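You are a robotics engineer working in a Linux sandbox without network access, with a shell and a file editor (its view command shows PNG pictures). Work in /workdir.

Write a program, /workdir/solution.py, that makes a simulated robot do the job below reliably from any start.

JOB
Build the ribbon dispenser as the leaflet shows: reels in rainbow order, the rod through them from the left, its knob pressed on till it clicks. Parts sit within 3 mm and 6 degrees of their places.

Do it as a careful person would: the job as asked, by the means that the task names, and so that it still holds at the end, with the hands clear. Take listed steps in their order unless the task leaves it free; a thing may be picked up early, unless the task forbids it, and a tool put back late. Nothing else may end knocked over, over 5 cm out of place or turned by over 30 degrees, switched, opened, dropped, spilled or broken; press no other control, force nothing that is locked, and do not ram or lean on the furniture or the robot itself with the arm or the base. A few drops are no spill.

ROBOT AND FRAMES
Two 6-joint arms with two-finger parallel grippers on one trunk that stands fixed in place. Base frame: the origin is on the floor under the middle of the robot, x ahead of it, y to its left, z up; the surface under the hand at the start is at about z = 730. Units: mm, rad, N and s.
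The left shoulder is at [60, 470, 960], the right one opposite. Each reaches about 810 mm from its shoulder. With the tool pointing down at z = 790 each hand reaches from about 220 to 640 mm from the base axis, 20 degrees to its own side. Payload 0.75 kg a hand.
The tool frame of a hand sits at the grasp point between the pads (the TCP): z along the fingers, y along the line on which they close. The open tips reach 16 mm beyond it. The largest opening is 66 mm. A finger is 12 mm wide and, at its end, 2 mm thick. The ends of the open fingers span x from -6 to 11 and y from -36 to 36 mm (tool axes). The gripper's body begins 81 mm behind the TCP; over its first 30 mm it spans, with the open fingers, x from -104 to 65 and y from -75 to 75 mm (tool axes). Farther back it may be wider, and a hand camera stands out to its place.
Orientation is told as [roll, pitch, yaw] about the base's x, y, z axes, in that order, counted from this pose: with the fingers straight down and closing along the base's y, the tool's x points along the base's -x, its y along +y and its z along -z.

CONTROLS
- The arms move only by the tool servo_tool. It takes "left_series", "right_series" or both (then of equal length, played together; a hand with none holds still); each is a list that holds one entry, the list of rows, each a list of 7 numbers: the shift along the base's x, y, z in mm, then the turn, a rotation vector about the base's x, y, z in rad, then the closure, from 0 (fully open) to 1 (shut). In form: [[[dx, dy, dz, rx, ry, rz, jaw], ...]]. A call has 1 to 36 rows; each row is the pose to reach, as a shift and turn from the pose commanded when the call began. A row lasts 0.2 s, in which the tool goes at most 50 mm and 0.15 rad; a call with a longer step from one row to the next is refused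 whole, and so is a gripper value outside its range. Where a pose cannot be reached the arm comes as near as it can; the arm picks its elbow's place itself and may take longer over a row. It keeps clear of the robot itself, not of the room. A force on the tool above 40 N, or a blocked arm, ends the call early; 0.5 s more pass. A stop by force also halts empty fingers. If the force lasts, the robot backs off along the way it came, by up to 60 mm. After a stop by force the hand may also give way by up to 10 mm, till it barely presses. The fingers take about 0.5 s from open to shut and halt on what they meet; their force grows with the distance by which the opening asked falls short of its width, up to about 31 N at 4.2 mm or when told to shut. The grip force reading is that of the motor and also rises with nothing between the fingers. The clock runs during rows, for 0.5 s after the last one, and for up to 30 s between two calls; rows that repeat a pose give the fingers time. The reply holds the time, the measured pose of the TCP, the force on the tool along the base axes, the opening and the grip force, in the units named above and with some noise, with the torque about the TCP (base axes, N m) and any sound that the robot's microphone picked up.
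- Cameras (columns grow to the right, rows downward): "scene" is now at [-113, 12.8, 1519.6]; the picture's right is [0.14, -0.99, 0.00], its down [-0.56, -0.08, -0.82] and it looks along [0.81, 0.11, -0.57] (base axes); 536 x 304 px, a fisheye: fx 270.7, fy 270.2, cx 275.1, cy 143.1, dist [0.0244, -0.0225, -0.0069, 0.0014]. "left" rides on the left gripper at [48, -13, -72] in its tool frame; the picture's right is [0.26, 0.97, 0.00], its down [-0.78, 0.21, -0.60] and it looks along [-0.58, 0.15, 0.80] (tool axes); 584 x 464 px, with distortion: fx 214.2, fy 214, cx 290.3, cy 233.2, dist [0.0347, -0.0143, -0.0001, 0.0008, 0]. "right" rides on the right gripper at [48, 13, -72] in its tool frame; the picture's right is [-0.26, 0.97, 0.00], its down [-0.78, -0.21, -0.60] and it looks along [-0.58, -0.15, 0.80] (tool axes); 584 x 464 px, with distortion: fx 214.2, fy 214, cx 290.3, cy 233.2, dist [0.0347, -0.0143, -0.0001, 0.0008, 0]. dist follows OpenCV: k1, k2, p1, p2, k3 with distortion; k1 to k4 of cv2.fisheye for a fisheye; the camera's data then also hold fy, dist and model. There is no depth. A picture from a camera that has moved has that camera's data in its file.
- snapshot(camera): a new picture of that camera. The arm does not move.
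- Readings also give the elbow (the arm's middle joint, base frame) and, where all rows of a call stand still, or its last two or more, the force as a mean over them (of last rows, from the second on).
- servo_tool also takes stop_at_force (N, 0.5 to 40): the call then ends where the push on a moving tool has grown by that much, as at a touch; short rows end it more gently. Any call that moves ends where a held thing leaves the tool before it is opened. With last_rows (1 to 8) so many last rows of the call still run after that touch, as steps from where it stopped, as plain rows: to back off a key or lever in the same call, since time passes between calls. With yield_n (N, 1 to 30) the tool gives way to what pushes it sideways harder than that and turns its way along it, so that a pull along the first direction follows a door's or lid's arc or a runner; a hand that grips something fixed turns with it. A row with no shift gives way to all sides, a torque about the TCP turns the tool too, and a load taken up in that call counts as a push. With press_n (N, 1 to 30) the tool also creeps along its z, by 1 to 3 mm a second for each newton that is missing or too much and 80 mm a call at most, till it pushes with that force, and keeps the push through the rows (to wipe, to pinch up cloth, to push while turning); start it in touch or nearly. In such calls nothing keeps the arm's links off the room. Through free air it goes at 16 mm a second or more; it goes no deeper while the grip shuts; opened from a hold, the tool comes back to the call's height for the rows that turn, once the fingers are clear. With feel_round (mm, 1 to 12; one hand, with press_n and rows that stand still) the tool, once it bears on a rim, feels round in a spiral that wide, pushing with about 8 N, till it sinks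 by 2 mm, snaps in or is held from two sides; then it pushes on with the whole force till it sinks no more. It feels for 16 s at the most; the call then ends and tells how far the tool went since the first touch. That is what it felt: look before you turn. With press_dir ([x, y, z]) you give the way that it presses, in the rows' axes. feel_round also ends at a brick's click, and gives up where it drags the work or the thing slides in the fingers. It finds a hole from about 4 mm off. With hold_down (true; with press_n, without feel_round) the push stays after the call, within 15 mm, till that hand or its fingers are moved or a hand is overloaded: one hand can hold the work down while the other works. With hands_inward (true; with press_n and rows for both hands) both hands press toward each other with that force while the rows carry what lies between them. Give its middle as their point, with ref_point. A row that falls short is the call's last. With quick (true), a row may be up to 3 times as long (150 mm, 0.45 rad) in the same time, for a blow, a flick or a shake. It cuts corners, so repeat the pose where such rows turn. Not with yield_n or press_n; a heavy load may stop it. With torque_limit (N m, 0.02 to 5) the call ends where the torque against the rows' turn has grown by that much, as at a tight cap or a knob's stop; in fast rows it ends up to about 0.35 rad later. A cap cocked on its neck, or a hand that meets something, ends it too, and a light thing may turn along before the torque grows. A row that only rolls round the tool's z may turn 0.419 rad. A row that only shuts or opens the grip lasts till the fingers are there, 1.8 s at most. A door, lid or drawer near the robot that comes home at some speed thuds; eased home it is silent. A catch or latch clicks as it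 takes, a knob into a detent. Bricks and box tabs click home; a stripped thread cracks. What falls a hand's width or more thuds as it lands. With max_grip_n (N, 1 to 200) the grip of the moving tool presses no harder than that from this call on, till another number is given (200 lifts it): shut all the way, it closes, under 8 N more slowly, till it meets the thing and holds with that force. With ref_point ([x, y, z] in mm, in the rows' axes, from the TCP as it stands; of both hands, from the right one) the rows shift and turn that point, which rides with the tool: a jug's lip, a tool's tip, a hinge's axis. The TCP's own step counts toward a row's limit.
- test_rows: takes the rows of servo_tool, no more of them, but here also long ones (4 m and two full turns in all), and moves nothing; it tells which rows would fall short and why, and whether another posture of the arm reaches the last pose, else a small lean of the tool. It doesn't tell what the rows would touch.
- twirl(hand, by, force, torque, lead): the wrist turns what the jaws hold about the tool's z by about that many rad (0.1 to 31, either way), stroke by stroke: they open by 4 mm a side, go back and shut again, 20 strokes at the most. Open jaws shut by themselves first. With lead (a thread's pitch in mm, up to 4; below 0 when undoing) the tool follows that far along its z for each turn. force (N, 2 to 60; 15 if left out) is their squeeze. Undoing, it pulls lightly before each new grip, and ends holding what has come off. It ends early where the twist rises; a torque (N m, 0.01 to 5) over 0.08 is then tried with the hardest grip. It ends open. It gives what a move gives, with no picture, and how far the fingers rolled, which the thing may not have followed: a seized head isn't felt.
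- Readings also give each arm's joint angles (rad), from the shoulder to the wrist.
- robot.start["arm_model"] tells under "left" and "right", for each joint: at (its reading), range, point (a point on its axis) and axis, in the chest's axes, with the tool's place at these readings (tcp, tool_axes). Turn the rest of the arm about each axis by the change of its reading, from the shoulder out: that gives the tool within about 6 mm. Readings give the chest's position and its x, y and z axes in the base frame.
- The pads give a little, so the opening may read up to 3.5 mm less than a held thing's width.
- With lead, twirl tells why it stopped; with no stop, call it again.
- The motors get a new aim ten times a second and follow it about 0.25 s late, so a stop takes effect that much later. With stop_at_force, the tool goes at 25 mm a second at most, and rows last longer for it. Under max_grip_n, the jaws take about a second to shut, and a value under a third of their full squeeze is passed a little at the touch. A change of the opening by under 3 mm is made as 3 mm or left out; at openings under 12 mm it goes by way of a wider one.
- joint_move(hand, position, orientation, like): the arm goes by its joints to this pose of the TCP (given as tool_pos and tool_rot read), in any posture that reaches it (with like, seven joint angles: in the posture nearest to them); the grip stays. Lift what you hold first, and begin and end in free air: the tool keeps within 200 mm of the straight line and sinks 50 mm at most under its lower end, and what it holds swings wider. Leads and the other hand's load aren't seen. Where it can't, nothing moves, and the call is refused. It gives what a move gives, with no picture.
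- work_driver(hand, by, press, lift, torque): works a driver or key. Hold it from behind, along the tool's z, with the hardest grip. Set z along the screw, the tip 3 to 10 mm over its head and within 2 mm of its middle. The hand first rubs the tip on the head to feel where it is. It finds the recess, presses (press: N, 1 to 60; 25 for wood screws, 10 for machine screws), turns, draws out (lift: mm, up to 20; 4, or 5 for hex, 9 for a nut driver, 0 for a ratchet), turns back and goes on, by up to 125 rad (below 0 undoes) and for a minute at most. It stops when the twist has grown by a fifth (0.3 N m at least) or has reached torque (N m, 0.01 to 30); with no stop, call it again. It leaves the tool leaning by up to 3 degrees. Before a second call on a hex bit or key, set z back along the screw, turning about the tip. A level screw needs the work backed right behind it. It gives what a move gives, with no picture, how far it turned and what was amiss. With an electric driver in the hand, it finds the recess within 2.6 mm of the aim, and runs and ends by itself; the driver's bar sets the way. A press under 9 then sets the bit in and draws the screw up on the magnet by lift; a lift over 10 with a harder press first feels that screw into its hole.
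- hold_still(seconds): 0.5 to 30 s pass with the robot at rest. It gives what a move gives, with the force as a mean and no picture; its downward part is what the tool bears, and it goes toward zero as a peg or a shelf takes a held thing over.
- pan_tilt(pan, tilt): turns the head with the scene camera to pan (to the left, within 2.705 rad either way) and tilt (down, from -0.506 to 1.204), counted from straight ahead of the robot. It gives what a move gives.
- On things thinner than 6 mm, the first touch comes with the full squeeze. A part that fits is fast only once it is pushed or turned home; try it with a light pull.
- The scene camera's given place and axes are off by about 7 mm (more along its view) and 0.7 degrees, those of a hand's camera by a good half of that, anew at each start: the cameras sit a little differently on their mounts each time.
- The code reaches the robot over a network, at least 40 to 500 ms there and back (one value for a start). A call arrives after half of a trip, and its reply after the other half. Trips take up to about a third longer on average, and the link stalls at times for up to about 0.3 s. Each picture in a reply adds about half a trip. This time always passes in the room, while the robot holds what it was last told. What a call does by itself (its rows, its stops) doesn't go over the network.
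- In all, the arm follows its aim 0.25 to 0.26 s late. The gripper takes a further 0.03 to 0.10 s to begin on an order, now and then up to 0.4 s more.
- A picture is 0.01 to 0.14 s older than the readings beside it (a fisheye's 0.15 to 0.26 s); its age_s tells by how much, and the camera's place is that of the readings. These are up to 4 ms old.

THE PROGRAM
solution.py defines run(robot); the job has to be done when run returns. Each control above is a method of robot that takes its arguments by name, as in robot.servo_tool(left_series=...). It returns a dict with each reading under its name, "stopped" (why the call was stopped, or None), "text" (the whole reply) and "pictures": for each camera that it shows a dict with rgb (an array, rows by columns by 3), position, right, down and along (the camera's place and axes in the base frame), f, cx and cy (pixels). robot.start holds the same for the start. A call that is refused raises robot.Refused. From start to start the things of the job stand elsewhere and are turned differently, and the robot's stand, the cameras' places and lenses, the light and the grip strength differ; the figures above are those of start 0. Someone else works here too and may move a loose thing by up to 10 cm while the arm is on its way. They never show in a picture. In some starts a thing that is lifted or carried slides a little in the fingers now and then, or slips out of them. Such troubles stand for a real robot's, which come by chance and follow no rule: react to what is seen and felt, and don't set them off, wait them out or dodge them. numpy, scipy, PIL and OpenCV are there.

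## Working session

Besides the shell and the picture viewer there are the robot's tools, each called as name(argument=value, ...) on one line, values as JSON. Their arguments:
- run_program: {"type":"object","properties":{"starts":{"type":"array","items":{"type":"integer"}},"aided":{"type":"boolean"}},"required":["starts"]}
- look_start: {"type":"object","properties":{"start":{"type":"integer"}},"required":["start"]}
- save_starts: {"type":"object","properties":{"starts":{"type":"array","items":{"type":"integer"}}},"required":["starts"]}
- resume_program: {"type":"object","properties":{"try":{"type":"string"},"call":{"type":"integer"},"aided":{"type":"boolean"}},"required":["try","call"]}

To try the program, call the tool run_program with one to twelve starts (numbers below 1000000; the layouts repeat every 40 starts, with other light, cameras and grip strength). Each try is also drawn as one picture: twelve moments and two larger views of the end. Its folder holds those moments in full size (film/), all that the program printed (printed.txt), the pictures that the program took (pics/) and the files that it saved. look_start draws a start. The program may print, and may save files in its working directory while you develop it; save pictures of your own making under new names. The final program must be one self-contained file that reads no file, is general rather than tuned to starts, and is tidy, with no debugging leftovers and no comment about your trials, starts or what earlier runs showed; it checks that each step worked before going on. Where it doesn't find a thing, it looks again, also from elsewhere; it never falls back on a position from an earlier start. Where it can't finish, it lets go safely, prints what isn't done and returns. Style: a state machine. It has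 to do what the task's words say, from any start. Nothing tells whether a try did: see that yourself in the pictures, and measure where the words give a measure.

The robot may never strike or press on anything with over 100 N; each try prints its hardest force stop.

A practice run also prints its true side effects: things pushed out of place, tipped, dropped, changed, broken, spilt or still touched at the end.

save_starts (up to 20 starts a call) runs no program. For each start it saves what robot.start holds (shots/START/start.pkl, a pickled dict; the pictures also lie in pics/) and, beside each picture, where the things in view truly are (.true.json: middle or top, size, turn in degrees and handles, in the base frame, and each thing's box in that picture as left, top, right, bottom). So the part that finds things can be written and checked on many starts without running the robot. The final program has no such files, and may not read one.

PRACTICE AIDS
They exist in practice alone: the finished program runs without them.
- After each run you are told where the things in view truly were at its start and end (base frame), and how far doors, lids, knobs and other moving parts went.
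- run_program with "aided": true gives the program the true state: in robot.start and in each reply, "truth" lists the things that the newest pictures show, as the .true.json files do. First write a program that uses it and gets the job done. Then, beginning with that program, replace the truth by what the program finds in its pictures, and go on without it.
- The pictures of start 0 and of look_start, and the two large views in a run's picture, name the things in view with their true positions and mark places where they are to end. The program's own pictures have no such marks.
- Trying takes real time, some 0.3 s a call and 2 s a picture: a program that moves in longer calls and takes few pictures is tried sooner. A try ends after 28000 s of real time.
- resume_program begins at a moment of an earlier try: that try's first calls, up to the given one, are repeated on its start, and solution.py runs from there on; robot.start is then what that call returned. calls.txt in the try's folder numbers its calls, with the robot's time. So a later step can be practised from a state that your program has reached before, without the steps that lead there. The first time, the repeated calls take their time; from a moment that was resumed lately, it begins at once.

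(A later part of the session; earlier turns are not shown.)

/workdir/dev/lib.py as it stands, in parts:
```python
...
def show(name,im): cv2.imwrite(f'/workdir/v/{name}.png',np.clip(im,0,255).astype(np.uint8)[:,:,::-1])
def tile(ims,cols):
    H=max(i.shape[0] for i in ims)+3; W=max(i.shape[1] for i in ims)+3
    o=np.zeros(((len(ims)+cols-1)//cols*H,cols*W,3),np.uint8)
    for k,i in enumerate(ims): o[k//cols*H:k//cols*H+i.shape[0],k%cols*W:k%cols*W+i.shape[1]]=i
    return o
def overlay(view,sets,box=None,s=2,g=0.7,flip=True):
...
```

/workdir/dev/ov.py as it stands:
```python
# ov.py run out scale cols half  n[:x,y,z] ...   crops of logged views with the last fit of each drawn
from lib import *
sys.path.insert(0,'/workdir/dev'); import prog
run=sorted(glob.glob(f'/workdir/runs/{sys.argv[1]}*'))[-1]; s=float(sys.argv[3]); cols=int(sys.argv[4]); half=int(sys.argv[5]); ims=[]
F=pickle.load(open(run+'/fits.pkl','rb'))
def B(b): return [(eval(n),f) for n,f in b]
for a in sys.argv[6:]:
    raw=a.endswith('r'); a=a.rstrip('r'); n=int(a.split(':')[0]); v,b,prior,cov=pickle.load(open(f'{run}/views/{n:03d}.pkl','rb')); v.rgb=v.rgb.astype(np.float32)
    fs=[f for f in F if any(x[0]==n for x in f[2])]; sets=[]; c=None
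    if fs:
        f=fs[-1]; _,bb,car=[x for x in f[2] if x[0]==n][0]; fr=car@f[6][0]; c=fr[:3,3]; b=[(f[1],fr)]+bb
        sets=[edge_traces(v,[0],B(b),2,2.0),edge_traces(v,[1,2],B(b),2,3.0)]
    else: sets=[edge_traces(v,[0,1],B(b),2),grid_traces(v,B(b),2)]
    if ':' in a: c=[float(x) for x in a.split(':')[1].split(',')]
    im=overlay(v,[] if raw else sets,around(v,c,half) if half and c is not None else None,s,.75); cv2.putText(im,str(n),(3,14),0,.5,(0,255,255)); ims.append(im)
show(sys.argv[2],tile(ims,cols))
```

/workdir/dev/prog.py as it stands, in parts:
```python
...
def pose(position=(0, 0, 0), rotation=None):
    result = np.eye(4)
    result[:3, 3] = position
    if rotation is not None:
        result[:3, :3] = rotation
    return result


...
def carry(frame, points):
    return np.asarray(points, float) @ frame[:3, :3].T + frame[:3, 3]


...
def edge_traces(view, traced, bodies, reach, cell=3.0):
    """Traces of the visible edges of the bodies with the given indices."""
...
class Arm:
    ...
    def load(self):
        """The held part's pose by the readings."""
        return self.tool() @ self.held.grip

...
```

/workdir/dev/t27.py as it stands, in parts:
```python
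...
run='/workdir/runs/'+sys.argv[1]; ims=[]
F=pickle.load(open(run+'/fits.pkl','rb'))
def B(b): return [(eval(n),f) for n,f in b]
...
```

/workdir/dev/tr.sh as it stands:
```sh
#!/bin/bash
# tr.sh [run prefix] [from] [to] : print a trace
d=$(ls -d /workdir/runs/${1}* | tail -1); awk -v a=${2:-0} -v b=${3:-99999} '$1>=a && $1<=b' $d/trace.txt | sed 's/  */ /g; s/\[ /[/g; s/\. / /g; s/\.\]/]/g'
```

```bash
cd /workdir/dev; ./tr.sh 029_start23 214 219 | sed 's/ sd \[.*//' | cut -c1-150;  for r in 029_start1:301 029_start11:319 029_start15:314 029_start39:319 029_start4:387; do ./tr.sh ${r%:*} ${r#*:} ${r#*:} | grep -B3 PRINT | sed 's/ sd \[.*//'; done; export OMP_NUM_THREADS=1; python3 ov.py 029_start23 a 3 2 110 216:0,0,50r 218:0,0,50r
```

```text
215 485 move r 43 at [-71.3 -408.5 254.5] err [-0.7 0.6 0.9 0.1 0 0.1] F [4 1 0]
217 496 move l 45 at [-65.5 32.3 103.5] err [-0.1 0.1 -0.3 0.3 0 -0 ] F [-2 5 1]
218 496 cam 0.68 0.56 [-0.2 -0.2 -0.1 0 -0.1 -0.1] 0.4s
218 496 fit BASE 280 0.74 [-0.2 -0.1 0.1 -0 0.1 -0 ]
218 496 fit CHEEK 50 0.75 [-0.6 -0.6 -0.1 -0.1 0.2 0.5]
218 496 colour 0.93
218 496 colour 0.74
218 496 fit CHEEK 90 0.78 [-0.6 -0 0 -0 0.1 -0.5]
218 496 colour 0.64
218 496 colour 0.92
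218 496 fit REELS["red"] 66 0.67 [-0.7 0.1 0.2 -0.6 -0 0.1]
218 496 colour 0.00
218 496 colour 0.79
218 496 fit REELS["orange"] 55 0.74 [-0.8 0.6 0.5 0.2 -0 0.5]
218 496 colour 0.00
218 496 colour 0.85
218 496 fit REELS["yellow"] 48 0.69 [-1 0.5 0.3 -0.5 0 -0.3]
218 496 colour 0.00
218 496 colour 0.93
218 496 fit REELS["green"] 46 0.60 [-1 0.5 0.4 -0.2 -0 0.2]
218 496 colour 0.00
218 496 colour 0.57
218 496 fit REELS["blue"] 11 0.50 [-0.2 -0.4 -0.1 0.3 0 -0.5]
218 496 colour 0.00
218 496 colour 0.00
218 496 PRINT the blue reel is not seen where it was left
218 496 fit REELS["purple"] 36 0.59 [-0.1 0.3 -0.5 -0.1 0 -1 ]
218 496 colour 0.00
218 496 colour 0.51
218 496 STATE choose purple reel
218 496 STATE prepare blue reel
218 496 plan right 1.6 take [0 2 -10] cam [0 -10 -2] leave [0 2 -10] cam [0 -10 -2] [-0.5 -33.9 43.5] tcp [0 -1.5 6.4] 1.1s
218 496 STATE take blue reel
319 670 colour 0.67
319 670 colour 0.53
319 670 fit ROD 6 0.29 [0.4 -0.6 -0.2 -0.3 -0 0.1]
319 670 PRINT the rod is not seen where it was left
314 713 colour 0.71
314 713 colour 0.63
314 713 fit REELS["yellow"] 23 0.29 [-0.4 0.1 -0.6 -0.1 0 -0.3]
314 713 PRINT the yellow reel is not seen where it was left
319 684 colour 0.20
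319 684 colour 0.70
319 684 fit KNOB 1 0.30 [0.1 -0.2 0.2 -0 -0 0 ]
319 684 PRINT the knob is not seen where it was left
387 943 colour 0.27
387 943 colour 0.81
387 943 fit KNOB 0 0.00 [0 0 0 0 0 0]
387 943 PRINT the knob is not seen where it was leftTraceback (most recent call last):
  File "/workdir/dev/ov.py", line 8, in <module>
    raw=a.endswith('r'); a=a.rstrip('r'); n=int(a.split(':')[0]); v,b,prior,cov=pickle.load(open(f'{run}/views/{n:03d}.pkl','rb')); v.rgb=v.rgb.astype(np.float32)
                                                                                            ~~~~^^^^^^^^^^^^^^^^^^^^^^^^^^^^^^^^^
FileNotFoundError: [Errno 2] No such file or directory: '/workdir/runs/029_start23/views/216.pkl'
```

View /workdir/v/a.png

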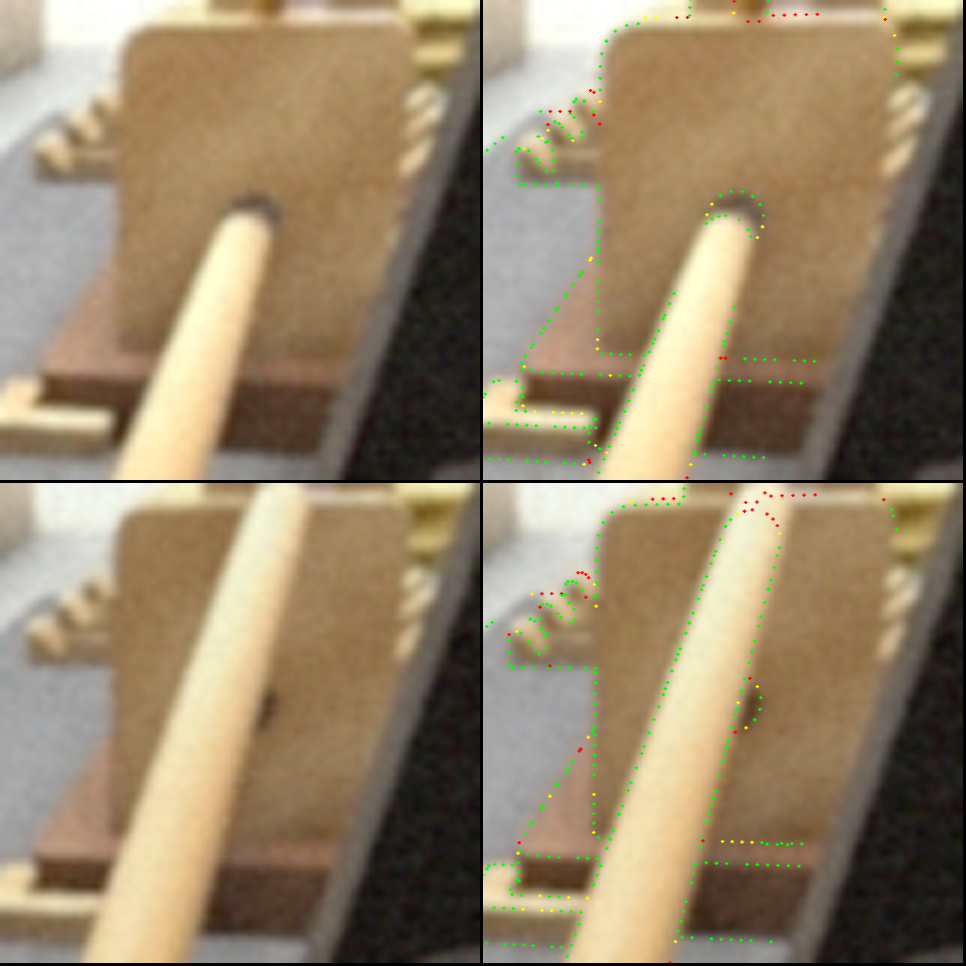

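```bash
cd /workdir/dev; export OMP_NUM_THREADS=1; ls ../runs/029_start23/views | tr '\n' ' ' | cut -c 500-700; ./tr.sh 029_start23 211 214 | cut -c1-140;  python3 ov.py 029_start23 a 1.2 2 0 213r 218r
```

```text
.pkl 178.pkl 181.pkl 183.pkl 185.pkl 187.pkl 190.pkl 194.pkl 196.pkl 198.pkl 200.pkl 202.pkl 204.pkl 207.pkl 211.pkl 213.pkl 218.pkl 223.pkl 225.pkl 227.pkl 229.pkl 231.pkl 236.pkl 240.pkl 242.pkl 247.
211 468 cam 0.67 0.56 [-0.5 -0.3 0.2 -0 -0.1 0 ] 0.1s
211 468 fit REELS["purple"] 89 0.59 [-0.6 -1.1 1.3 0.2 -0 0.1] sd [0.2 0.2 0.6 0.6 0 0.3]
211 468 colour 0.83
211 468 STATE choose purple reel
211 468 STATE inspect purple reel
212 474 move r 22 at [-54.8 -31.7 113.7] err [-1.6 -0.4 -2.1 -0.1 0.6 0.2] F [-1 -1 1]
213 474 cam 0.72 0.56 [0.1 0.1 0.3 -0 -0.1 -0 ] 0.2s
```

View /workdir/v/a.png

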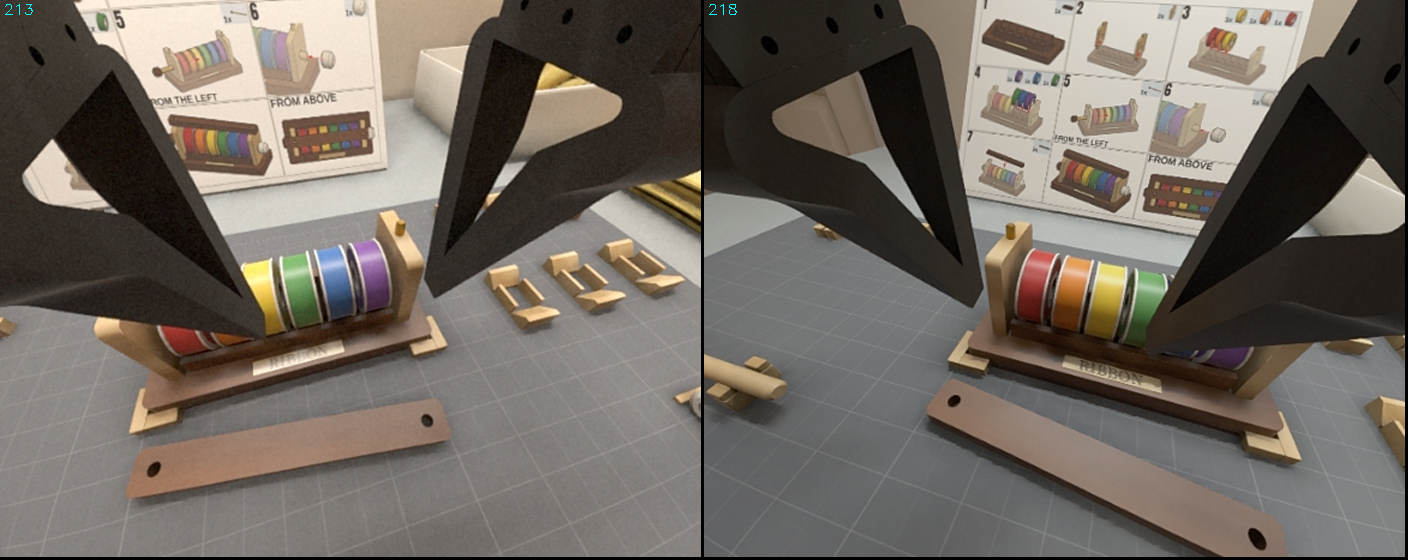

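```bash
cd /workdir/dev; ./tr.sh 029_start6 319 490 | grep -v -e colour -e 'STATE re' -e 'STATE with' -e ' move ' -e 'fit BASE' | sed 's/ sd \[.*//' | cut -c1-150 | head -150
```

```text
319 701 cam 0.51 0.44 [0.2 0.7 0.4 -0.1 0 -0 ] 0.2s
319 701 fit RAIL 116 0.64 [0.4 0.2 -0.3 -1 -0.4 -0.2]
321 703 cam 0.42 0.41 [0.2 0.5 0.2 -0.1 0.1 -0 ] 0.1s
321 703 fit RAIL 78 0.62 [0.3 0.2 0 0.4 0.5 0.1]
322 705 jaw r 0 21.0
323 705 cam 0.37 0.40 [0.2 0.5 0.1 -0.1 0.2 -0.1] 0.2s
323 705 fit RAIL 51 0.63 [0.5 -0.6 0.2 0.1 0 0.2]
325 707 cam 0.41 0.47 [0.2 0.3 0 -0.1 0 -0 ] 0.1s
325 707 fit RAIL 73 0.71 [0.2 0.3 -0.8 -2.8 0.2 1.1]
325 707 fit RAIL 76 0.72 [1 0.3 -1.3 -3 0 1.1]
325 707 STATE fit_rail tie rail
328 718 cam 0.59 0.49 [-0.5 -0.4 0.1 -0 -0.1 0 ] 0.1s
328 718 fit RAIL 94 0.79 [-0.8 -0 0.5 0.1 0.2 -0.1]
328 718 fit RAIL 97 0.78 [-1.3 -0 0.8 0.1 0.4 -0.1]
332 721 cam 0.60 0.50 [-0.4 -0.5 0.2 0 -0.1 0 ] 0.1s
332 721 fit RAIL 73 0.70 [-0.5 0 0.3 0 0.1 -0 ]
332 721 fit RAIL 75 0.69 [-0.3 0.1 0.1 0.1 -0.2 -0.2]
332 721 fit CHEEK 0 0.00 [0 0 0 0 0 0]
332 721 fit CHEEK 4 0.39 [-0 -0 0 0 -0 -0]
333 724 aim short -1.8 beside 1.5 trim [0.6 -0.6 0 0.1 -0 0 ]
334 725 aim short 0.9 beside 0.5 trim [0.7 -0.8 0 0.2 0 0 ]
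335 727 aim short 1.1 beside 0.8 trim [0.5 -0.5 0 0.3 0.1 0 ]
336 729 press r err [-0.4 2.2 3.4 0.5 -0.2 -0.3] want [-0 -0 -3] F [-4 -2 9]
337 729 cam 0.60 0.50 [-0.7 -0.2 -0 0.1 -0.1 -0.1] 0.1s
337 729 fit RAIL 48 0.41 [0.1 -0.2 0.3 0.1 -0.3 0.1]
337 729 fit RAIL 81 0.68 [-1.4 -0.1 0.4 0.7 -2.1 -0.6]
337 729 rail 5.299494120754415 3.1047982155790463
337 729 PRINT the rail has not gone onto both pegs
340 733 cam 0.60 0.50 [-0.5 -0.1 0.3 0 -0.1 0 ] 0.1s
340 733 fit RAIL 91 0.75 [0.2 -0 -0 0.3 -0.2 -0.1]
340 733 fit RAIL 91 0.76 [0.3 0 -0.2 0.5 -0.3 -0.2]
340 733 STATE fit_rail tie rail
342 734 cam 0.58 0.49 [-0.6 -0.5 -0.2 0 -0.1 -0 ] 0.1s
342 734 fit RAIL 90 0.75 [0 0 -0 0.1 -0.1 -0.1]
342 734 fit RAIL 91 0.76 [-0 0 0 0.2 -0 -0.1]
344 736 cam 0.60 0.50 [-0.3 -0.1 -0.1 0 -0.1 -0 ] 0.1s
344 736 fit RAIL 88 0.77 [-0.4 -0 0.3 -0.1 0.2 0.1]
344 736 fit RAIL 89 0.77 [-0.6 -0 0.4 -0.1 0.2 0.1]
344 736 fit CHEEK 0 0.00 [0 0 0 0 0 0]
344 736 fit CHEEK 2 0.24 [-0 0 0 -0 0 -0]
345 738 aim short -0.9 beside 0.3 trim [0.1 0 0 0 -0 0 ]
346 740 aim short 5.9 beside 1.3 trim [0.1 0 0 0 -0 0 ]
347 741 press r err [0.2 5.7 8.4 0.8 -0.5 0.1] want [-0 -0 -3] F [-6 -3 10]
348 741 cam 0.59 0.49 [-0.6 -0.3 -0 0.1 -0.1 -0.1] 0.1s
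348 741 fit RAIL 60 0.51 [-1.6 -0.1 0.6 -0.1 0.6 0.1]
348 741 fit RAIL 85 0.73 [-0.5 -0.1 0.3 1 1.5 0 ]
348 741 rail 10.339780998450678 1.5791678427521638
348 741 PRINT the rail has not gone onto both pegs
351 745 cam 0.61 0.49 [-0.4 -0.1 0.4 0.1 -0.1 -0 ] 0.1s
351 745 fit RAIL 80 0.70 [0.2 0 -0.1 0.2 -0.1 -0.1]
351 745 fit RAIL 79 0.72 [0.3 0.1 -0.3 0.4 -0.2 -0.2]
351 745 STATE fit_rail tie rail
353 746 cam 0.64 0.48 [-0.3 -0.2 -0.4 0 -0.1 -0 ] 0.1s
353 746 fit RAIL 86 0.77 [-0.3 -0 0.2 0 0.1 0 ]
353 746 fit RAIL 86 0.78 [-0.5 -0 0.3 0.1 0.2 0.1]
353 746 PRINT the tie rail has slid in the fingers
356 749 cam 0.63 0.49 [-0.3 -0 -0 0.1 -0.1 -0 ] 0.1s
356 749 fit RAIL 86 0.76 [-0.4 0 0.2 0 0.1 -0 ]
356 749 fit RAIL 85 0.76 [-0.6 -0 0.3 0 0.1 -0 ]
356 749 STATE fit_rail tie rail
358 751 cam 0.63 0.48 [-0.3 -0.3 -0.1 0 -0.1 -0 ] 0.1s
358 751 fit RAIL 84 0.76 [0 -0 -0 0 -0 0]
358 751 fit RAIL 84 0.76 [0 -0 -0 -0 -0 0]
362 754 cam 0.60 0.49 [-0.3 0 -0.2 0.1 -0.1 -0 ] 0.1s
362 754 fit RAIL 75 0.70 [-0.2 -0 0.1 0 0.1 0 ]
362 754 fit RAIL 75 0.70 [-0.4 -0 0.3 0 0.1 0 ]
362 754 fit CHEEK 0 0.00 [0 0 0 0 0 0]
362 754 fit CHEEK 2 0.26 [-0 -0 -0 0 0 -0]
363 757 aim short -1.3 beside 0.6 trim [0.3 -0.1 0 0.1 -0 0 ]
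364 758 aim short 5.6 beside 2.4 trim [0.3 -0.1 0 0.1 -0 0 ]
365 760 press r err [1.8 4.6 8.2 0.9 -0.7 -0.3] want [-0 -0 -3] F [-1 0 10]
366 760 cam 0.60 0.50 [-0.4 -0.1 -0.1 0 -0.1 -0.1] 0.1s
366 760 fit RAIL 51 0.47 [-1.8 -0.1 0.7 -0 0.6 0 ]
366 760 fit RAIL 80 0.71 [-0.1 -0.1 0.1 0.6 1.7 0 ]
366 760 rail 8.856524987747388 1.3252115039697798
366 760 PRINT the rail has not gone onto both pegs
369 764 cam 0.62 0.49 [-0.3 -0.1 -0.2 0 -0.1 -0 ] 0.1s
369 764 fit RAIL 80 0.75 [0 0 -0 0 -0 -0]
369 764 fit RAIL 81 0.77 [0.2 0 -0.1 0 -0.1 -0 ]
369 764 STATE fit_rail tie rail
371 765 cam 0.63 0.48 [-0.3 -0.2 0 0 -0.1 -0 ] 0.1s
371 765 fit RAIL 82 0.77 [-0.1 -0 0.1 0 0 0 ]
371 765 fit RAIL 83 0.78 [0.3 0 -0.2 0 -0.1 -0 ]
375 769 cam 0.62 0.49 [-0.2 -0.2 -0.1 0.1 -0.1 -0 ] 0.2s
375 769 fit RAIL 82 0.75 [-0 0 0 0 0 -0]
375 769 fit RAIL 82 0.75 [-0 0 0 0 0 -0]
375 769 fit CHEEK 0 0.00 [0 0 0 0 0 0]
375 769 fit CHEEK 4 0.48 [-0 -0 -0 0 -0 -0]
376 771 aim short -0.5 beside 0.9 trim [-0.5 0.1 0 0.1 -0 0 ]
377 772 aim short -4.7 beside 1.9 trim [0.4 0.5 0 0.2 -0.3 0 ]
378 774 aim short -1.3 beside 0.5 trim [0.4 0.3 0 0.1 -0.1 0 ]
379 776 aim short 4.6 beside 4.2 trim [0.4 0.3 0 0.1 -0.1 0 ]
380 778 press r err [0.5 4.7 7.6 0.9 -0.6 -0.2] want [-0 -0 -3] F [-6 -4 8]
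381 778 cam 0.57 0.50 [-0.9 -0.2 -0.1 0.1 -0.1 -0.1] 0.1s
381 778 fit RAIL 53 0.48 [-1.2 -0.1 0.5 -0.1 0.5 -0.1]
381 778 fit RAIL 68 0.58 [-3.1 0 0.9 0.3 1.3 -0.2]
381 778 rail 10.621531523486581 1.1128707045923851
381 778 PRINT the rail has not gone onto both pegs
384 782 cam 0.61 0.49 [-0.5 -0.2 0.1 0 -0.1 -0 ] 0.1s
384 782 fit RAIL 65 0.55 [-2.2 -0.1 1.2 0 0.4 0.1]
384 782 fit RAIL 82 0.77 [2 -0.1 -0.3 0.2 0.7 0.1]
384 782 STATE fit_rail tie rail
386 783 cam 0.62 0.50 [-0.4 -0.2 0.2 0 -0.1 -0 ] 0.2s
386 783 fit RAIL 83 0.75 [0.3 0 -0.2 0 -0 -0 ]
386 783 fit RAIL 83 0.76 [0.4 0 -0.2 0 -0 -0.1]
390 787 cam 0.61 0.50 [-0.1 -0.1 -0.1 0 -0.1 -0 ] 0.2s
390 787 fit RAIL 78 0.72 [0 -0 0 0 0 -0]
390 787 fit RAIL 77 0.72 [-0.1 -0 0.1 0.1 0 -0 ]
390 787 fit CHEEK 0 0.09 [0 0 0 -0 0 0]
390 787 fit CHEEK 2 0.24 [0 -0 0 0 0 -0]
391 789 aim short -0.3 beside 1.5 trim [0.7 -0.4 0 0.1 -0.1 0 ]
392 791 aim short -0.8 beside 0.4 trim [0.7 -0.5 0 0.1 0 0 ]
393 792 aim short 5.6 beside 1.7 trim [0.7 -0.5 0 0.1 0 0 ]
394 794 press r err [0.9 3.6 6.1 0.9 -0.1 -0.4] want [-0 -0 -3] F [-1 0 10]
395 794 cam 0.61 0.50 [-0.3 -0.1 -0.3 0.1 -0.1 -0.1] 0.1s
395 794 fit RAIL 40 0.36 [-1.2 -0 0.6 -0.1 0.3 0 ]
395 794 fit RAIL 77 0.72 [-0 -0 0 -0 1.7 0.1]
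395 794 rail 7.744124844149508 0.6895470195740283
395 794 PRINT the rail has not gone onto both pegs
398 798 cam 0.62 0.48 [-0.3 -0.2 -0 0 -0.1 -0 ] 0.1s
398 798 fit RAIL 86 0.77 [0.6 0 -0.4 -0.1 -0.1 0 ]
398 798 fit RAIL 85 0.77 [0.6 0 -0.3 -0.1 -0 0 ]
398 798 STATE fit_rail tie rail
400 799 cam 0.62 0.47 [-0.2 -0.1 -0.2 0 -0 -0 ] 0.1s
400 799 fit RAIL 83 0.77 [0.2 0 -0.1 -0 -0 -0 ]
400 799 fit RAIL 82 0.76 [0.2 0 -0.1 -0 -0 0 ]
402 801 cam 0.62 0.50 [-0.3 0 -0.1 0.1 -0.1 -0 ] 0.1s
402 801 fit RAIL 79 0.74 [-0.5 -0 0.3 0 0.1 -0 ]
402 801 fit RAIL 80 0.75 [-0.8 -0 0.5 0.1 0.1 -0 ]
402 801 fit CHEEK 0 0.00 [0 0 0 0 0 0]
402 801 fit CHEEK 3 0.34 [-0 0 -0 -0 -0 -0]
403 803 aim short -0.7 beside 0.5 trim [-0 0.2 0 0.1 -0 0 ]
404 805 aim short 4.8 beside 2.1 trim [-0 0.2 0 0.1 -0 0 ]
405 807 press r err [0.4 3.9 4.5 0.8 -0.2 -0.1] want [-0 -0 -3] F [-3 -2 9]
406 807 cam 0.56 0.49 [-0.3 -0.3 -0.2 0.1 -0.1 -0.1] 0.1s
406 807 fit RAIL 38 0.34 [-1.1 -0.1 0.6 -0.2 0.3 -0 ]
406 807 fit RAIL 75 0.69 [-0.9 -0.1 0.6 0 1.9 -0 ]
406 807 rail 7.589952618832161 0.5441093718105309
406 807 PRINT the rail has not gone onto both pegs
409 810 cam 0.60 0.48 [-0.3 -0 -0.1 0.1 -0.1 -0 ] 0.1s
409 810 fit RAIL 86 0.74 [0.7 0 -0.5 0 -0.1 -0.1]
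409 810 fit RAIL 88 0.76 [1 0 -0.7 0 -0.2 -0.1]
409 810 STATE fit_rail tie rail
411 812 cam 0.60 0.50 [-0.1 0.1 -0.1 0.1 -0.1 -0 ] 0.1s
411 812 fit RAIL 86 0.75 [0.1 0 -0 -0 -0.1 -0 ]
411 812 fit RAIL 86 0.75 [0.2 0 -0.1 -0 -0.1 -0 ]
413 814 cam 0.61 0.50 [-0 0.1 -0.2 0.1 -0 -0 ] 0.1s
413 814 fit RAIL 82 0.73 [-0.5 -0 0.3 0.1 0.1 -0 ]
413 814 fit RAIL 82 0.73 [-0.7 0 0.4 0.1 0.2 -0 ]
413 814 fit CHEEK 0 0.00 [0 0 0 0 0 0]
```

```bash
cd /workdir/dev; export OMP_NUM_THREADS=1; ./tr.sh 029_start6 305 490 | grep -e plan -e 'fit CHEEK' -e 'rail [0-9]' -e 'STATE insp' | cut -c1-170 | head -40; cat > t28.py <<'E'
from lib import *
run='/workdir/runs/'+sys.argv[1]; ims=[]
F=pickle.load(open(run+'/fits.pkl','rb'))
def B(b): return [(eval(n),f) for n,f in b]
for n in map(int,sys.argv[2:]):
    v,b,prior,cov=pickle.load(open(f'{run}/views/{n:03d}.pkl','rb')); v.rgb=v.rgb.astype(np.float32)
    f=[f for f in F if f[1]=='RAIL' and f[2][0][0]==n][-1]; _,bb,car=f[2][0]; fr=car@f[6][0]; b=B([('RAIL',fr)]+bb)
    ch=[i for i,x in enumerate(b) if x[0] is CHEEK]
    print(n,v.pose[:3,3],carry(fr,[76.5*Y,-76.5*Y]),[carry(b[i][1],83*Z) for i in ch])
    ims+=[overlay(v,[edge_traces(v,[0]+ch+[1,2],b,2,2.0)],(92,150,492,464),1.9,.75)]
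show('a',tile(ims,2))
E
python3 t28.py 029_start6 328 332 344 348
```

```text
313 683 STATE inspect knob
317 694 fit CHEEK 96 0.68 [0.3 0.2 0.1 -0.1 0.1 -0.5] sd [0.4 0.5 0.3 0.4 0.5 0.4]
317 694 fit CHEEK 95 0.63 [0.3 0 -0.1 0.1 -0.1 -0.6] sd [0.4 0.4 0.3 0.3 0.5 0.5]
317 694 plan right 2.3 take [3 1 -9] cam [-8 -5 -4] leave [0 3 -9] cam [0 -9 -3] [-1.2 -0.3 83.4] tcp [0 3.4 16.9] 0.1s
332 721 fit CHEEK 0 0.00 [0 0 0 0 0 0] sd [0.3 0.3 0.1 0.3 0.2 0.2]
332 721 fit CHEEK 4 0.39 [-0 -0 0 0 -0 -0] sd [0.3 0.3 0.1 0.3 0.2 0.2]
337 729 rail 5.299494120754415 3.1047982155790463
344 736 fit CHEEK 0 0.00 [0 0 0 0 0 0] sd [0.3 0.3 0.1 0.3 0.2 0.2]
344 736 fit CHEEK 2 0.24 [-0 0 0 -0 0 -0] sd [0.3 0.3 0.1 0.3 0.2 0.2]
348 741 rail 10.339780998450678 1.5791678427521638
362 754 fit CHEEK 0 0.00 [0 0 0 0 0 0] sd [0.3 0.3 0.1 0.3 0.2 0.2]
362 754 fit CHEEK 2 0.26 [-0 -0 -0 0 0 -0] sd [0.3 0.3 0.1 0.3 0.2 0.2]
366 760 rail 8.856524987747388 1.3252115039697798
375 769 fit CHEEK 0 0.00 [0 0 0 0 0 0] sd [0.3 0.3 0.1 0.3 0.2 0.2]
375 769 fit CHEEK 4 0.48 [-0 -0 -0 0 -0 -0] sd [0.3 0.3 0.1 0.3 0.2 0.2]
381 778 rail 10.621531523486581 1.1128707045923851
390 787 fit CHEEK 0 0.09 [0 0 0 -0 0 0] sd [0.3 0.3 0.1 0.2 0.2 0.2]
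390 787 fit CHEEK 2 0.24 [0 -0 0 0 0 -0] sd [0.3 0.3 0.1 0.3 0.2 0.2]
395 794 rail 7.744124844149508 0.6895470195740283
402 801 fit CHEEK 0 0.00 [0 0 0 0 0 0] sd [0.3 0.3 0.1 0.3 0.2 0.2]
402 801 fit CHEEK 3 0.34 [-0 0 -0 -0 -0 -0] sd [0.3 0.3 0.1 0.3 0.2 0.2]
406 807 rail 7.589952618832161 0.5441093718105309
413 814 fit CHEEK 0 0.00 [0 0 0 0 0 0] sd [0.3 0.3 0.1 0.3 0.2 0.2]
413 814 fit CHEEK 5 0.33 [-0 -0 -0 0 -0 0] sd [0.3 0.3 0.1 0.3 0.2 0.2]
420 825 rail 7.431078479654093 0.6311928482282329
427 832 fit CHEEK 0 0.00 [0 0 0 0 0 0] sd [0.3 0.3 0.1 0.3 0.2 0.2]
427 832 fit CHEEK 4 0.40 [0.1 0 0 -0 0 0 ] sd [0.2 0.3 0.1 0.3 0.2 0.2]
432 839 rail 8.389231632031349 0.5957519996017667
439 847 fit CHEEK 0 0.00 [0 0 0 0 0 0] sd [0.3 0.3 0.1 0.3 0.2 0.2]
439 847 fit CHEEK 5 0.40 [0.1 0 -0 -0 0 0 ] sd [0.2 0.3 0.1 0.3 0.2 0.2]
445 856 rail 2.4989906524707375 0.2617224175619154
449 862 STATE inspect tie rail
454 875 fit CHEEK 71 0.70 [0.6 -0.5 0 0.1 0 -0.4] sd [0.4 0.7 0.5 0.5 0.5 1.1]
454 875 fit CHEEK 75 0.63 [0.4 -0.2 -0.3 -0 0.3 0.6] sd [0.4 0.6 0.6 0.3 0.5 1 ]
454 875 plan right 2.1 take [0 5 -9] cam [-0 -9 -5] leave [0 5 -9] cam [0 -9 -5] [-0.9 -0.4 83.6] tcp [0 22 12.2] 0.1s
471 899 fit CHEEK 3 0.24 [-0 0 -0 -0 -0 -0] sd [0.2 0.2 0.1 0.2 0.2 0.2]
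471 899 fit CHEEK 2 0.36 [-0 -0 0 0 -0 -0] sd [0.3 0.3 0.1 0.3 0.2 0.2]
478 910 rail 1.1510466000195112 0.5925834544406995
482 915 STATE inspect tie rail
486 927 fit CHEEK 70 0.70 [0.1 -0.1 -0.1 -0 -0 -0.4] sd [0.5 0.7 0.5 0.5 0.5 1.1]
328 [-21.09 -73.19 174.44] [[ -1.33 -75.35 109.  ]
 [ -1.28  77.64 108.07]] [array([ -0.03, -76.79,  87.14]), array([-0.15, 76.55, 87.28])]
332 [-21.77 -73.63 166.95] [[ -2.56 -75.62 101.06]
 [ -3.24  77.38 101.61]] [array([ -0.03, -76.79,  87.14]), array([-0.15, 76.55, 87.28])]
344 [-19.12 -73.28 169.16] [[ -1.   -75.82 100.3 ]
 [ -0.46  77.18 100.09]] [array([ -0.03, -76.79,  87.14]), array([-0.18, 76.55, 87.28])]
348 [-18.59 -69.75 159.  ] [[ -0.35 -70.67  92.03]
 [  0.83  82.32  90.79]] [array([ -0.03, -76.79,  87.14]), array([-0.18, 76.55, 87.28])]
```

View /workdir/v/a.png

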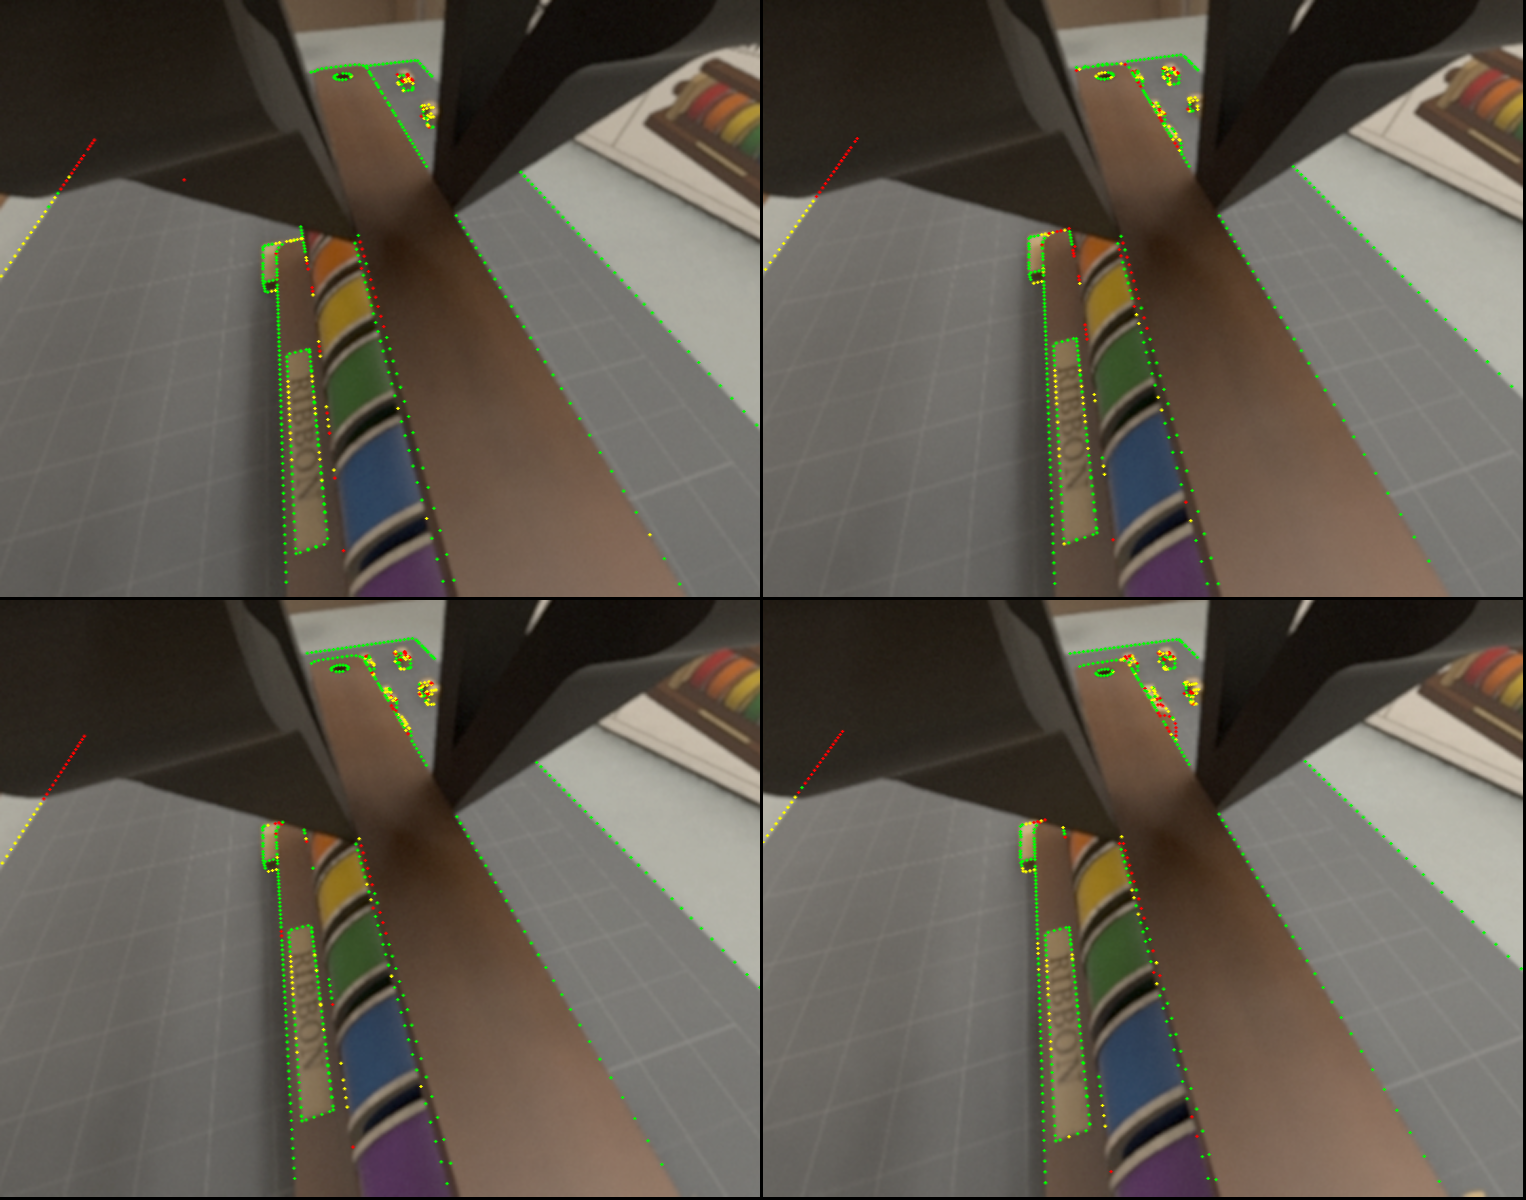

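```bash
cd /workdir/dev; export OMP_NUM_THREADS=1; ./tr.sh 029_start10 0 336 | grep -e RAIL -e 'plan.*83\.' -e 'rail'| sed 's/ sd \[.*//' | cut -c1-170 | head -50; grep -h 'plan' ../runs/02[89]*/trace.txt | grep ' 8[23]\.[0-9] *\] tcp' | grep -v ' 43\.' | sed 's/  */ /g' | cut -c1-150
```

```text
 30 102 fit RAIL 64 0.45 [-2 0.3 -0 -0.6 0.2 -0.4]
 30 102 fit RAIL 66 0.45 [-1.7 -1.7 0.1 -1.3 0.2 -0.6]
216 560 plan left 0.8 take [-1 -3 -9] cam [-0 9 -3] leave [4 -3 -9] cam [1 9 -3] [-0.8 83.4 43.6] tcp [0 9.3 8.4] 0.2s
259 649 plan left 1.1 take [2 -6 -7] cam [-2 -8 6] leave [2 -6 -7] cam [-2 -8 6] [-0.5 83.3 43.4] tcp [0 34.3 7.2] 0.0s
306 756 STATE prepare tie rail
306 756 plan right 3.5 take [0 3 -9] cam [-0 -9 -3] leave [0 3 -9] cam [0 -9 -3] [-0.9 0.1 83.2] tcp [0 38.7 15 ] 0.2s
306 756 plan right 3.3 take [0 5 -9] cam [-0 -9 -5] leave [0 5 -9] cam [0 -9 -5] [-0.9 0.1 83.2] tcp [0 24.2 16 ] 0.2s
306 756 plan right 3.3 take [0 5 -9] cam [0 9 5] leave [0 5 -9] cam [-0 9 5] [-0.9 0.1 83.2] tcp [0 -28.8 13.4] 0.1s
306 756 plan right 3.3 take [0 5 -9] cam [0 9 5] leave [0 5 -9] cam [-0 9 5] [-0.9 0.1 83.2] tcp [0 -28.8 13.4] 0.2s
306 756 plan right 4.7 take [0 3 -9] cam [0 9 3] leave [0 3 -9] cam [-0 9 3] [-0.9 0.1 83.2] tcp [0 -61.6 13.2] 0.4s
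306 756 plan right 3.2 take [0 5 -9] cam [-0 -9 -5] leave [0 5 -9] cam [0 -9 -5] [-0.9 0.1 83.2] tcp [0 24.2 16 ] 0.2s
306 756 plan right 3.2 take [0 5 -9] cam [0 9 5] leave [0 5 -9] cam [-0 9 5] [-0.9 0.1 83.2] tcp [0 -28.8 13.4] 0.1s
306 756 plan right 3.2 take [0 5 -9] cam [0 9 5] leave [0 5 -9] cam [-0 9 5] [-0.9 0.1 83.2] tcp [0 -28.8 13.4] 0.1s
306 756 plan right 3.3 take [0 5 -9] cam [-0 -9 -5] leave [0 5 -9] cam [0 -9 -5] [-0.9 0.1 83.2] tcp [0 24.2 16 ] 0.2s
306 756 plan right 3.6 take [0 5 -9] cam [-0 -9 -5] leave [0 5 -9] cam [0 -9 -5] [-0.9 0.1 83.2] tcp [0 24.2 16 ] 0.2s
306 756 plan right 4.2 take [0 6 -8] cam [-0 -8 -6] leave [0 6 -8] cam [0 -8 -6] [-0.9 0.1 83.2] tcp [0 44.9 14.7] 0.1s
306 756 PRINT no grasp is found for the tie rail
306 756 STATE recover tie rail
307 761 STATE find tie rail
311 776 fit RAIL 9 0.05 [0 -0 -0.1 1.4 -1 -2 ]
311 776 fit RAIL 0 0.00 [0 0 0 0 0 0]
313 782 fit RAIL 79 0.72 [0.8 0.1 -0 -0.1 -0.3 1.5]
313 782 fit RAIL 79 0.73 [0.8 0.1 -0 -0.1 -0.4 1.4]
313 782 fit RAIL 12 0.05 [-0.1 -1.5 -0.4 0.4 -0.5 -0.9]
313 782 fit RAIL 0 0.00 [0 0 0 0 0 0]
313 782 STATE prepare tie rail
313 782 plan right 3.4 take [1 5 -9] cam [-2 -8 -5] leave [0 5 -9] cam [0 -9 -5] [-0.9 0.1 83.2] tcp [0 42.2 16 ] 0.2s
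313 782 STATE take tie rail
315 792 fit RAIL 160 0.80 [0.2 0.1 -0.3 -0.3 -1.8 -0.1]
319 797 fit RAIL 121 0.64 [-0.4 -0.1 0.2 0.3 1.9 0.1]
321 799 fit RAIL 86 0.64 [1 -0.1 0 0.2 0.4 0.4]
322 801 STATE review_grip tie rail
323 801 fit RAIL 85 0.71 [-0.2 -0.1 -0 0.2 -0.2 -0 ]
323 801 fit RAIL 87 0.71 [-0.2 -0.1 -0 0.2 -0.3 -0.1]
323 801 STATE fit_rail tie rail
325 808 fit RAIL 99 0.75 [-0 0 0 0.2 -0.1 -0.1]
325 808 fit RAIL 98 0.75 [-0.1 0 0 0.2 -0.1 -0.2]
327 810 fit RAIL 95 0.72 [0 0 -0 0.2 -0 -0.1]
327 810 fit RAIL 94 0.71 [0.1 0 -0.1 0.3 -0 -0.2]
335 823 fit RAIL 20 0.15 [0.1 -0 -0 0.3 -0.1 -0.1]
335 823 fit RAIL 84 0.64 [-1.1 -0.2 -1.8 0.9 -2.8 -0.1]
335 823 rail 5.065399453747441 3.3911136601555305
335 823 PRINT the rail has not gone onto both pegs
335 823 STATE recover tie rail
336 825 STATE withdraw tie rail
334 694 plan right 1.0 take [ -0. 2. -10.] cam [ -0. -10. -2.] leave [ 0. 2. -10.] cam [ -0. -10. -2.] [-0.4 -0.3 83.3] tcp [ 0. 0. 15.2] 0.2s
298 627 plan right 0.4 take [ 0. -0. -10.] cam [-8. 6. -0.] leave [ -0. 0. -10.] cam [ -0. -10. -0.] [-0.2 -0.4 83.1] tcp [ 0. -2.6 12.6] 0.1s
301 764 plan right 4.7 take [ 2. 6. -8.] cam [-3. -7. -6.] leave [ 0. 6. -8.] cam [ 0. -8. -6.] [-0.8 -0.3 83.2] tcp [ 0. 26.9 14.7] 0.1s
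301 669 plan right 2.0 take [-0. -3. -9.] cam [ 0. -9. 3.] leave [ 0. 3. -9.] cam [-0. 9. 3.] [-1. -0. 83.4] tcp [ 0. -25.6 13.2] 0.2s
306 756 plan right 3.5 take [ 0. 3. -9.] cam [-0. -9. -3.] leave [ 0. 3. -9.] cam [ 0. -9. -3.] [-0.9 0.1 83.2] tcp [ 0. 38.7 15. ] 0.2s
306 756 plan right 3.3 take [ 0. 5. -9.] cam [-0. -9. -5.] leave [ 0. 5. -9.] cam [ 0. -9. -5.] [-0.9 0.1 83.2] tcp [ 0. 24.2 16. ] 0.2s
306 756 plan right 3.3 take [ 0. 5. -9.] cam [0. 9. 5.] leave [ 0. 5. -9.] cam [-0. 9. 5.] [-0.9 0.1 83.2] tcp [ 0. -28.8 13.4] 0.1s
306 756 plan right 3.3 take [ 0. 5. -9.] cam [0. 9. 5.] leave [ 0. 5. -9.] cam [-0. 9. 5.] [-0.9 0.1 83.2] tcp [ 0. -28.8 13.4] 0.2s
306 756 plan right 4.7 take [ 0. 3. -9.] cam [0. 9. 3.] leave [ 0. 3. -9.] cam [-0. 9. 3.] [-0.9 0.1 83.2] tcp [ 0. -61.6 13.2] 0.4s
306 756 plan right 3.2 take [ 0. 5. -9.] cam [-0. -9. -5.] leave [ 0. 5. -9.] cam [ 0. -9. -5.] [-0.9 0.1 83.2] tcp [ 0. 24.2 16. ] 0.2s
306 756 plan right 3.2 take [ 0. 5. -9.] cam [0. 9. 5.] leave [ 0. 5. -9.] cam [-0. 9. 5.] [-0.9 0.1 83.2] tcp [ 0. -28.8 13.4] 0.1s
306 756 plan right 3.2 take [ 0. 5. -9.] cam [0. 9. 5.] leave [ 0. 5. -9.] cam [-0. 9. 5.] [-0.9 0.1 83.2] tcp [ 0. -28.8 13.4] 0.1s
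306 756 plan right 3.3 take [ 0. 5. -9.] cam [-0. -9. -5.] leave [ 0. 5. -9.] cam [ 0. -9. -5.] [-0.9 0.1 83.2] tcp [ 0. 24.2 16. ] 0.2s
306 756 plan right 3.6 take [ 0. 5. -9.] cam [-0. -9. -5.] leave [ 0. 5. -9.] cam [ 0. -9. -5.] [-0.9 0.1 83.2] tcp [ 0. 24.2 16. ] 0.2s
306 756 plan right 4.2 take [ 0. 6. -8.] cam [-0. -8. -6.] leave [ 0. 6. -8.] cam [ 0. -8. -6.] [-0.9 0.1 83.2] tcp [ 0. 44.9 14.7] 0.1s
313 782 plan right 3.4 take [ 1. 5. -9.] cam [-2. -8. -5.] leave [ 0. 5. -9.] cam [ 0. -9. -5.] [-0.9 0.1 83.2] tcp [ 0. 42.2 16. ] 0.2s
319 670 plan right 1.5 take [-2. 3. -9.] cam [-6. 7. 3.] leave [ 0. 3. -9.] cam [-0. 9. 3.] [-0.7 -0.2 83.4] tcp [ 0. -25.6 13.2] 0.3s
286 662 plan left 1.0 take [ 0. -2. -10.] cam [-2. 10. -2.] leave [ 0. -2. -10.] cam [ 0. 10. -2.] [-0.6 -0.4 83.3] tcp [ 0. 0. 15.2] 0.2s
382 861 plan right 0.7 take [ 0. -0. -10.] cam [-4. -9. 0.] leave [ -0. 0. -10.] cam [ 0. -10. -0.] [-0.2 -0.5 83.1] tcp [ 0. -2.6 15. ] 0.1s
319 684 plan right 1.7 take [ 1. -2. -10.] cam [-3. 9. -2.] leave [ -0. 2. -10.] cam [ -0. -10. -2.] [-0.6 -0.5 83.1] tcp [ 0. 18. 15.2] 0.2s
362 886 plan right 0.8 take [ 0. 0. -10.] cam [-4. 9. 0.] leave [ 0. -0. -10.] cam [ 0. -10. 0.] [ 0. -0.3 83.4] tcp [ 0. -2.6 15. ] 0.2s
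292 697 plan left 1.7 take [ 2. -3. -9.] cam [-5. 8. -3.] leave [-0. -3. -9.] cam [ 0. 9. -3.] [-0.3 0.3 83.2] tcp [ 0. 20.7 15. ] 0.1s
317 694 plan right 2.3 take [ 3. 1. -9.] cam [-8. -5. -4.] leave [ 0. 3. -9.] cam [ 0. -9. -3.] [-1.2 -0.3 83.4] tcp [ 0. 3.4 16.9] 0.1s
454 875 plan right 2.1 take [ 0. 5. -9.] cam [-0. -9. -5.] leave [ 0. 5. -9.] cam [ 0. -9. -5.] [-0.9 -0.4 83.6] tcp [ 0. 22. 12.2] 0.1s
```

```bash
cd /workdir/dev; python3 - <<'E'
import pickle,glob
L=pickle.load(open('/workdir/runs/029_start1/log.pkl','rb'))
for n,name,k,r in L:
    if n==285: print(list(r)); print(r.get('heard'))
    if n==286: print(name,list(r),r['text'])
    if n==302: print(name,list(r),r['text'])
import collections
C=collections.Counter()
for f in glob.glob('/workdir/runs/0*/log.pkl'):
    try: L=pickle.load(open(f,'rb'))
    except Exception: continue
    for x in L:
        r=x[-1]
        if isinstance(r,dict) and 'text' in r:
            for l in r['text'].split('\n'):
                if not l.startswith(('left_','right_','chest','head ','t:','right joints','left joints','stops so far')): 
                    import re; C[x[1]+' '+re.sub(r'[-\d.]+','#',l)[:150]]+=1
for k,v in C.most_common(40): print(v,k)
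E
```

```text
['stopped', 'text', 't', 'left_tool_pos', 'left_tool_rot', 'left_force', 'left_ft_torque', 'left_gripper_width', 'left_finger_force', 'left_joint angles', 'left_elbow', 'right_tool_pos', 'right_tool_rot', 'right_force', 'right_ft_torque', 'right_gripper_width', 'right_finger_force', 'right_joint angles', 'right_elbow', "left joints allow a turn about the tool's z of", "right joints allow a turn about the tool's z of", 'chest position', 'chest axes', 'head pan, tilt', 'heard']
snap
servo_tool ['stopped', 'text', 't', 'left_tool_pos', 'left_tool_rot', 'left_force', 'left_ft_torque', 'left_gripper_width', 'left_finger_force', 'left_joint angles', 'left_elbow', 'right_tool_pos', 'right_tool_rot', 'right_force', 'right_ft_torque', 'right_gripper_width', 'right_finger_force', 'right_joint angles', 'right_elbow', "left joints allow a turn about the tool's z of", "right joints allow a turn about the tool's z of", 'chest position', 'chest axes', 'head pan, tilt'] t: 632.5
left_tool_pos: [503.5, 71.2, 790.8]
left_tool_rot: [-0.211, 0.703, 1.478]
left_force: [0.2, 1.2, -0.5]
left_ft_torque: [-0.02, 0.08, -0.05]
left_gripper_width: 0.0
left_finger_force: 19.6
left_joint angles: [0.576, 0.805, 0.0, 1.435, 1.014, 0.576, 1.344]
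left_elbow: [276.0, 330.0, 1125.2]
right_tool_pos: [497.7, -147.8, 783.3]
right_tool_rot: [0.091, 0.482, -1.391]
right_force: [-0.2, -1.0, 0.4]
right_ft_torque: [-0.08, -0.01, 0.05]
right_gripper_width: 20.6
right_finger_force: 25.0
right_joint angles: [0.482, 0.761, 0.0, 1.438, 0.62, 0.796, 1.485]
right_elbow: [282.1, -354.0, 1136.1]
left joints allow a turn about the tool's z of: [4.363, -1.571]
right joints allow a turn about the tool's z of: [1.571, -4.538]
chest position: [0.1, 0.0, 959.9]
chest axes: [[1.0, 0.0, 0.0], [0.0, 1.0, 0.0], [0.0, 0.0, 1.0]]
head pan, tilt: [0.428, 1.037]
servo_tool ['stopped', 'text', 't', 'left_tool_pos', 'left_tool_rot', 'left_force', 'left_ft_torque', 'left_gripper_width', 'left_finger_force', 'left_joint angles', 'left_elbow', 'right_tool_pos', 'right_tool_rot', 'right_force', 'right_ft_torque', 'right_gripper_width', 'right_finger_force', 'right_joint angles', 'right_elbow', "right joints allow a turn about the tool's z of", 'chest position', 'chest axes', 'head pan, tilt'] t: 676.5
left_tool_pos: [328.6, 410.4, 989.7]
left_tool_rot: [-0.002, 0.003, 0.0]
left_force: [1.4, -0.8, -0.1]
left_ft_torque: [-0.07, -0.09, 0.02]
left_gripper_width: 0.0
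left_finger_force: 19.3
left_joint angles: [0.216, -0.243, 0.0, 2.07, 0.003, 1.319, 0.216]
left_elbow: [45.9, 473.0, 1266.1]
right_tool_pos: [381.8, -100.5, 803.0]
right_tool_rot: [0.002, 0.372, 1.676]
right_force: [3.7, 5.8, -2.3]
right_ft_torque: [0.06, -0.06, 0.01]
right_gripper_width: 37.6
right_finger_force: 0.1
right_joint angles: [0.951, 0.866, 0.0, 1.115, -0.244, 1.449, -0.66]
right_elbow: [215.0, -252.2, 1109.0]
right joints allow a turn about the tool's z of: [3.665, -2.269]
chest position: [0.1, 0.0, 959.9]
chest axes: [[1.0, 0.0, 0.0], [0.0, 1.0, 0.0], [0.0, 0.0, 1.0]]
head pan, tilt: [0.428, 1.037]Traceback (most recent call last):
  File "<stdin>", line 17, in <module>
TypeError: unsupported operand type(s) for +: 'dict' and 'str'
```

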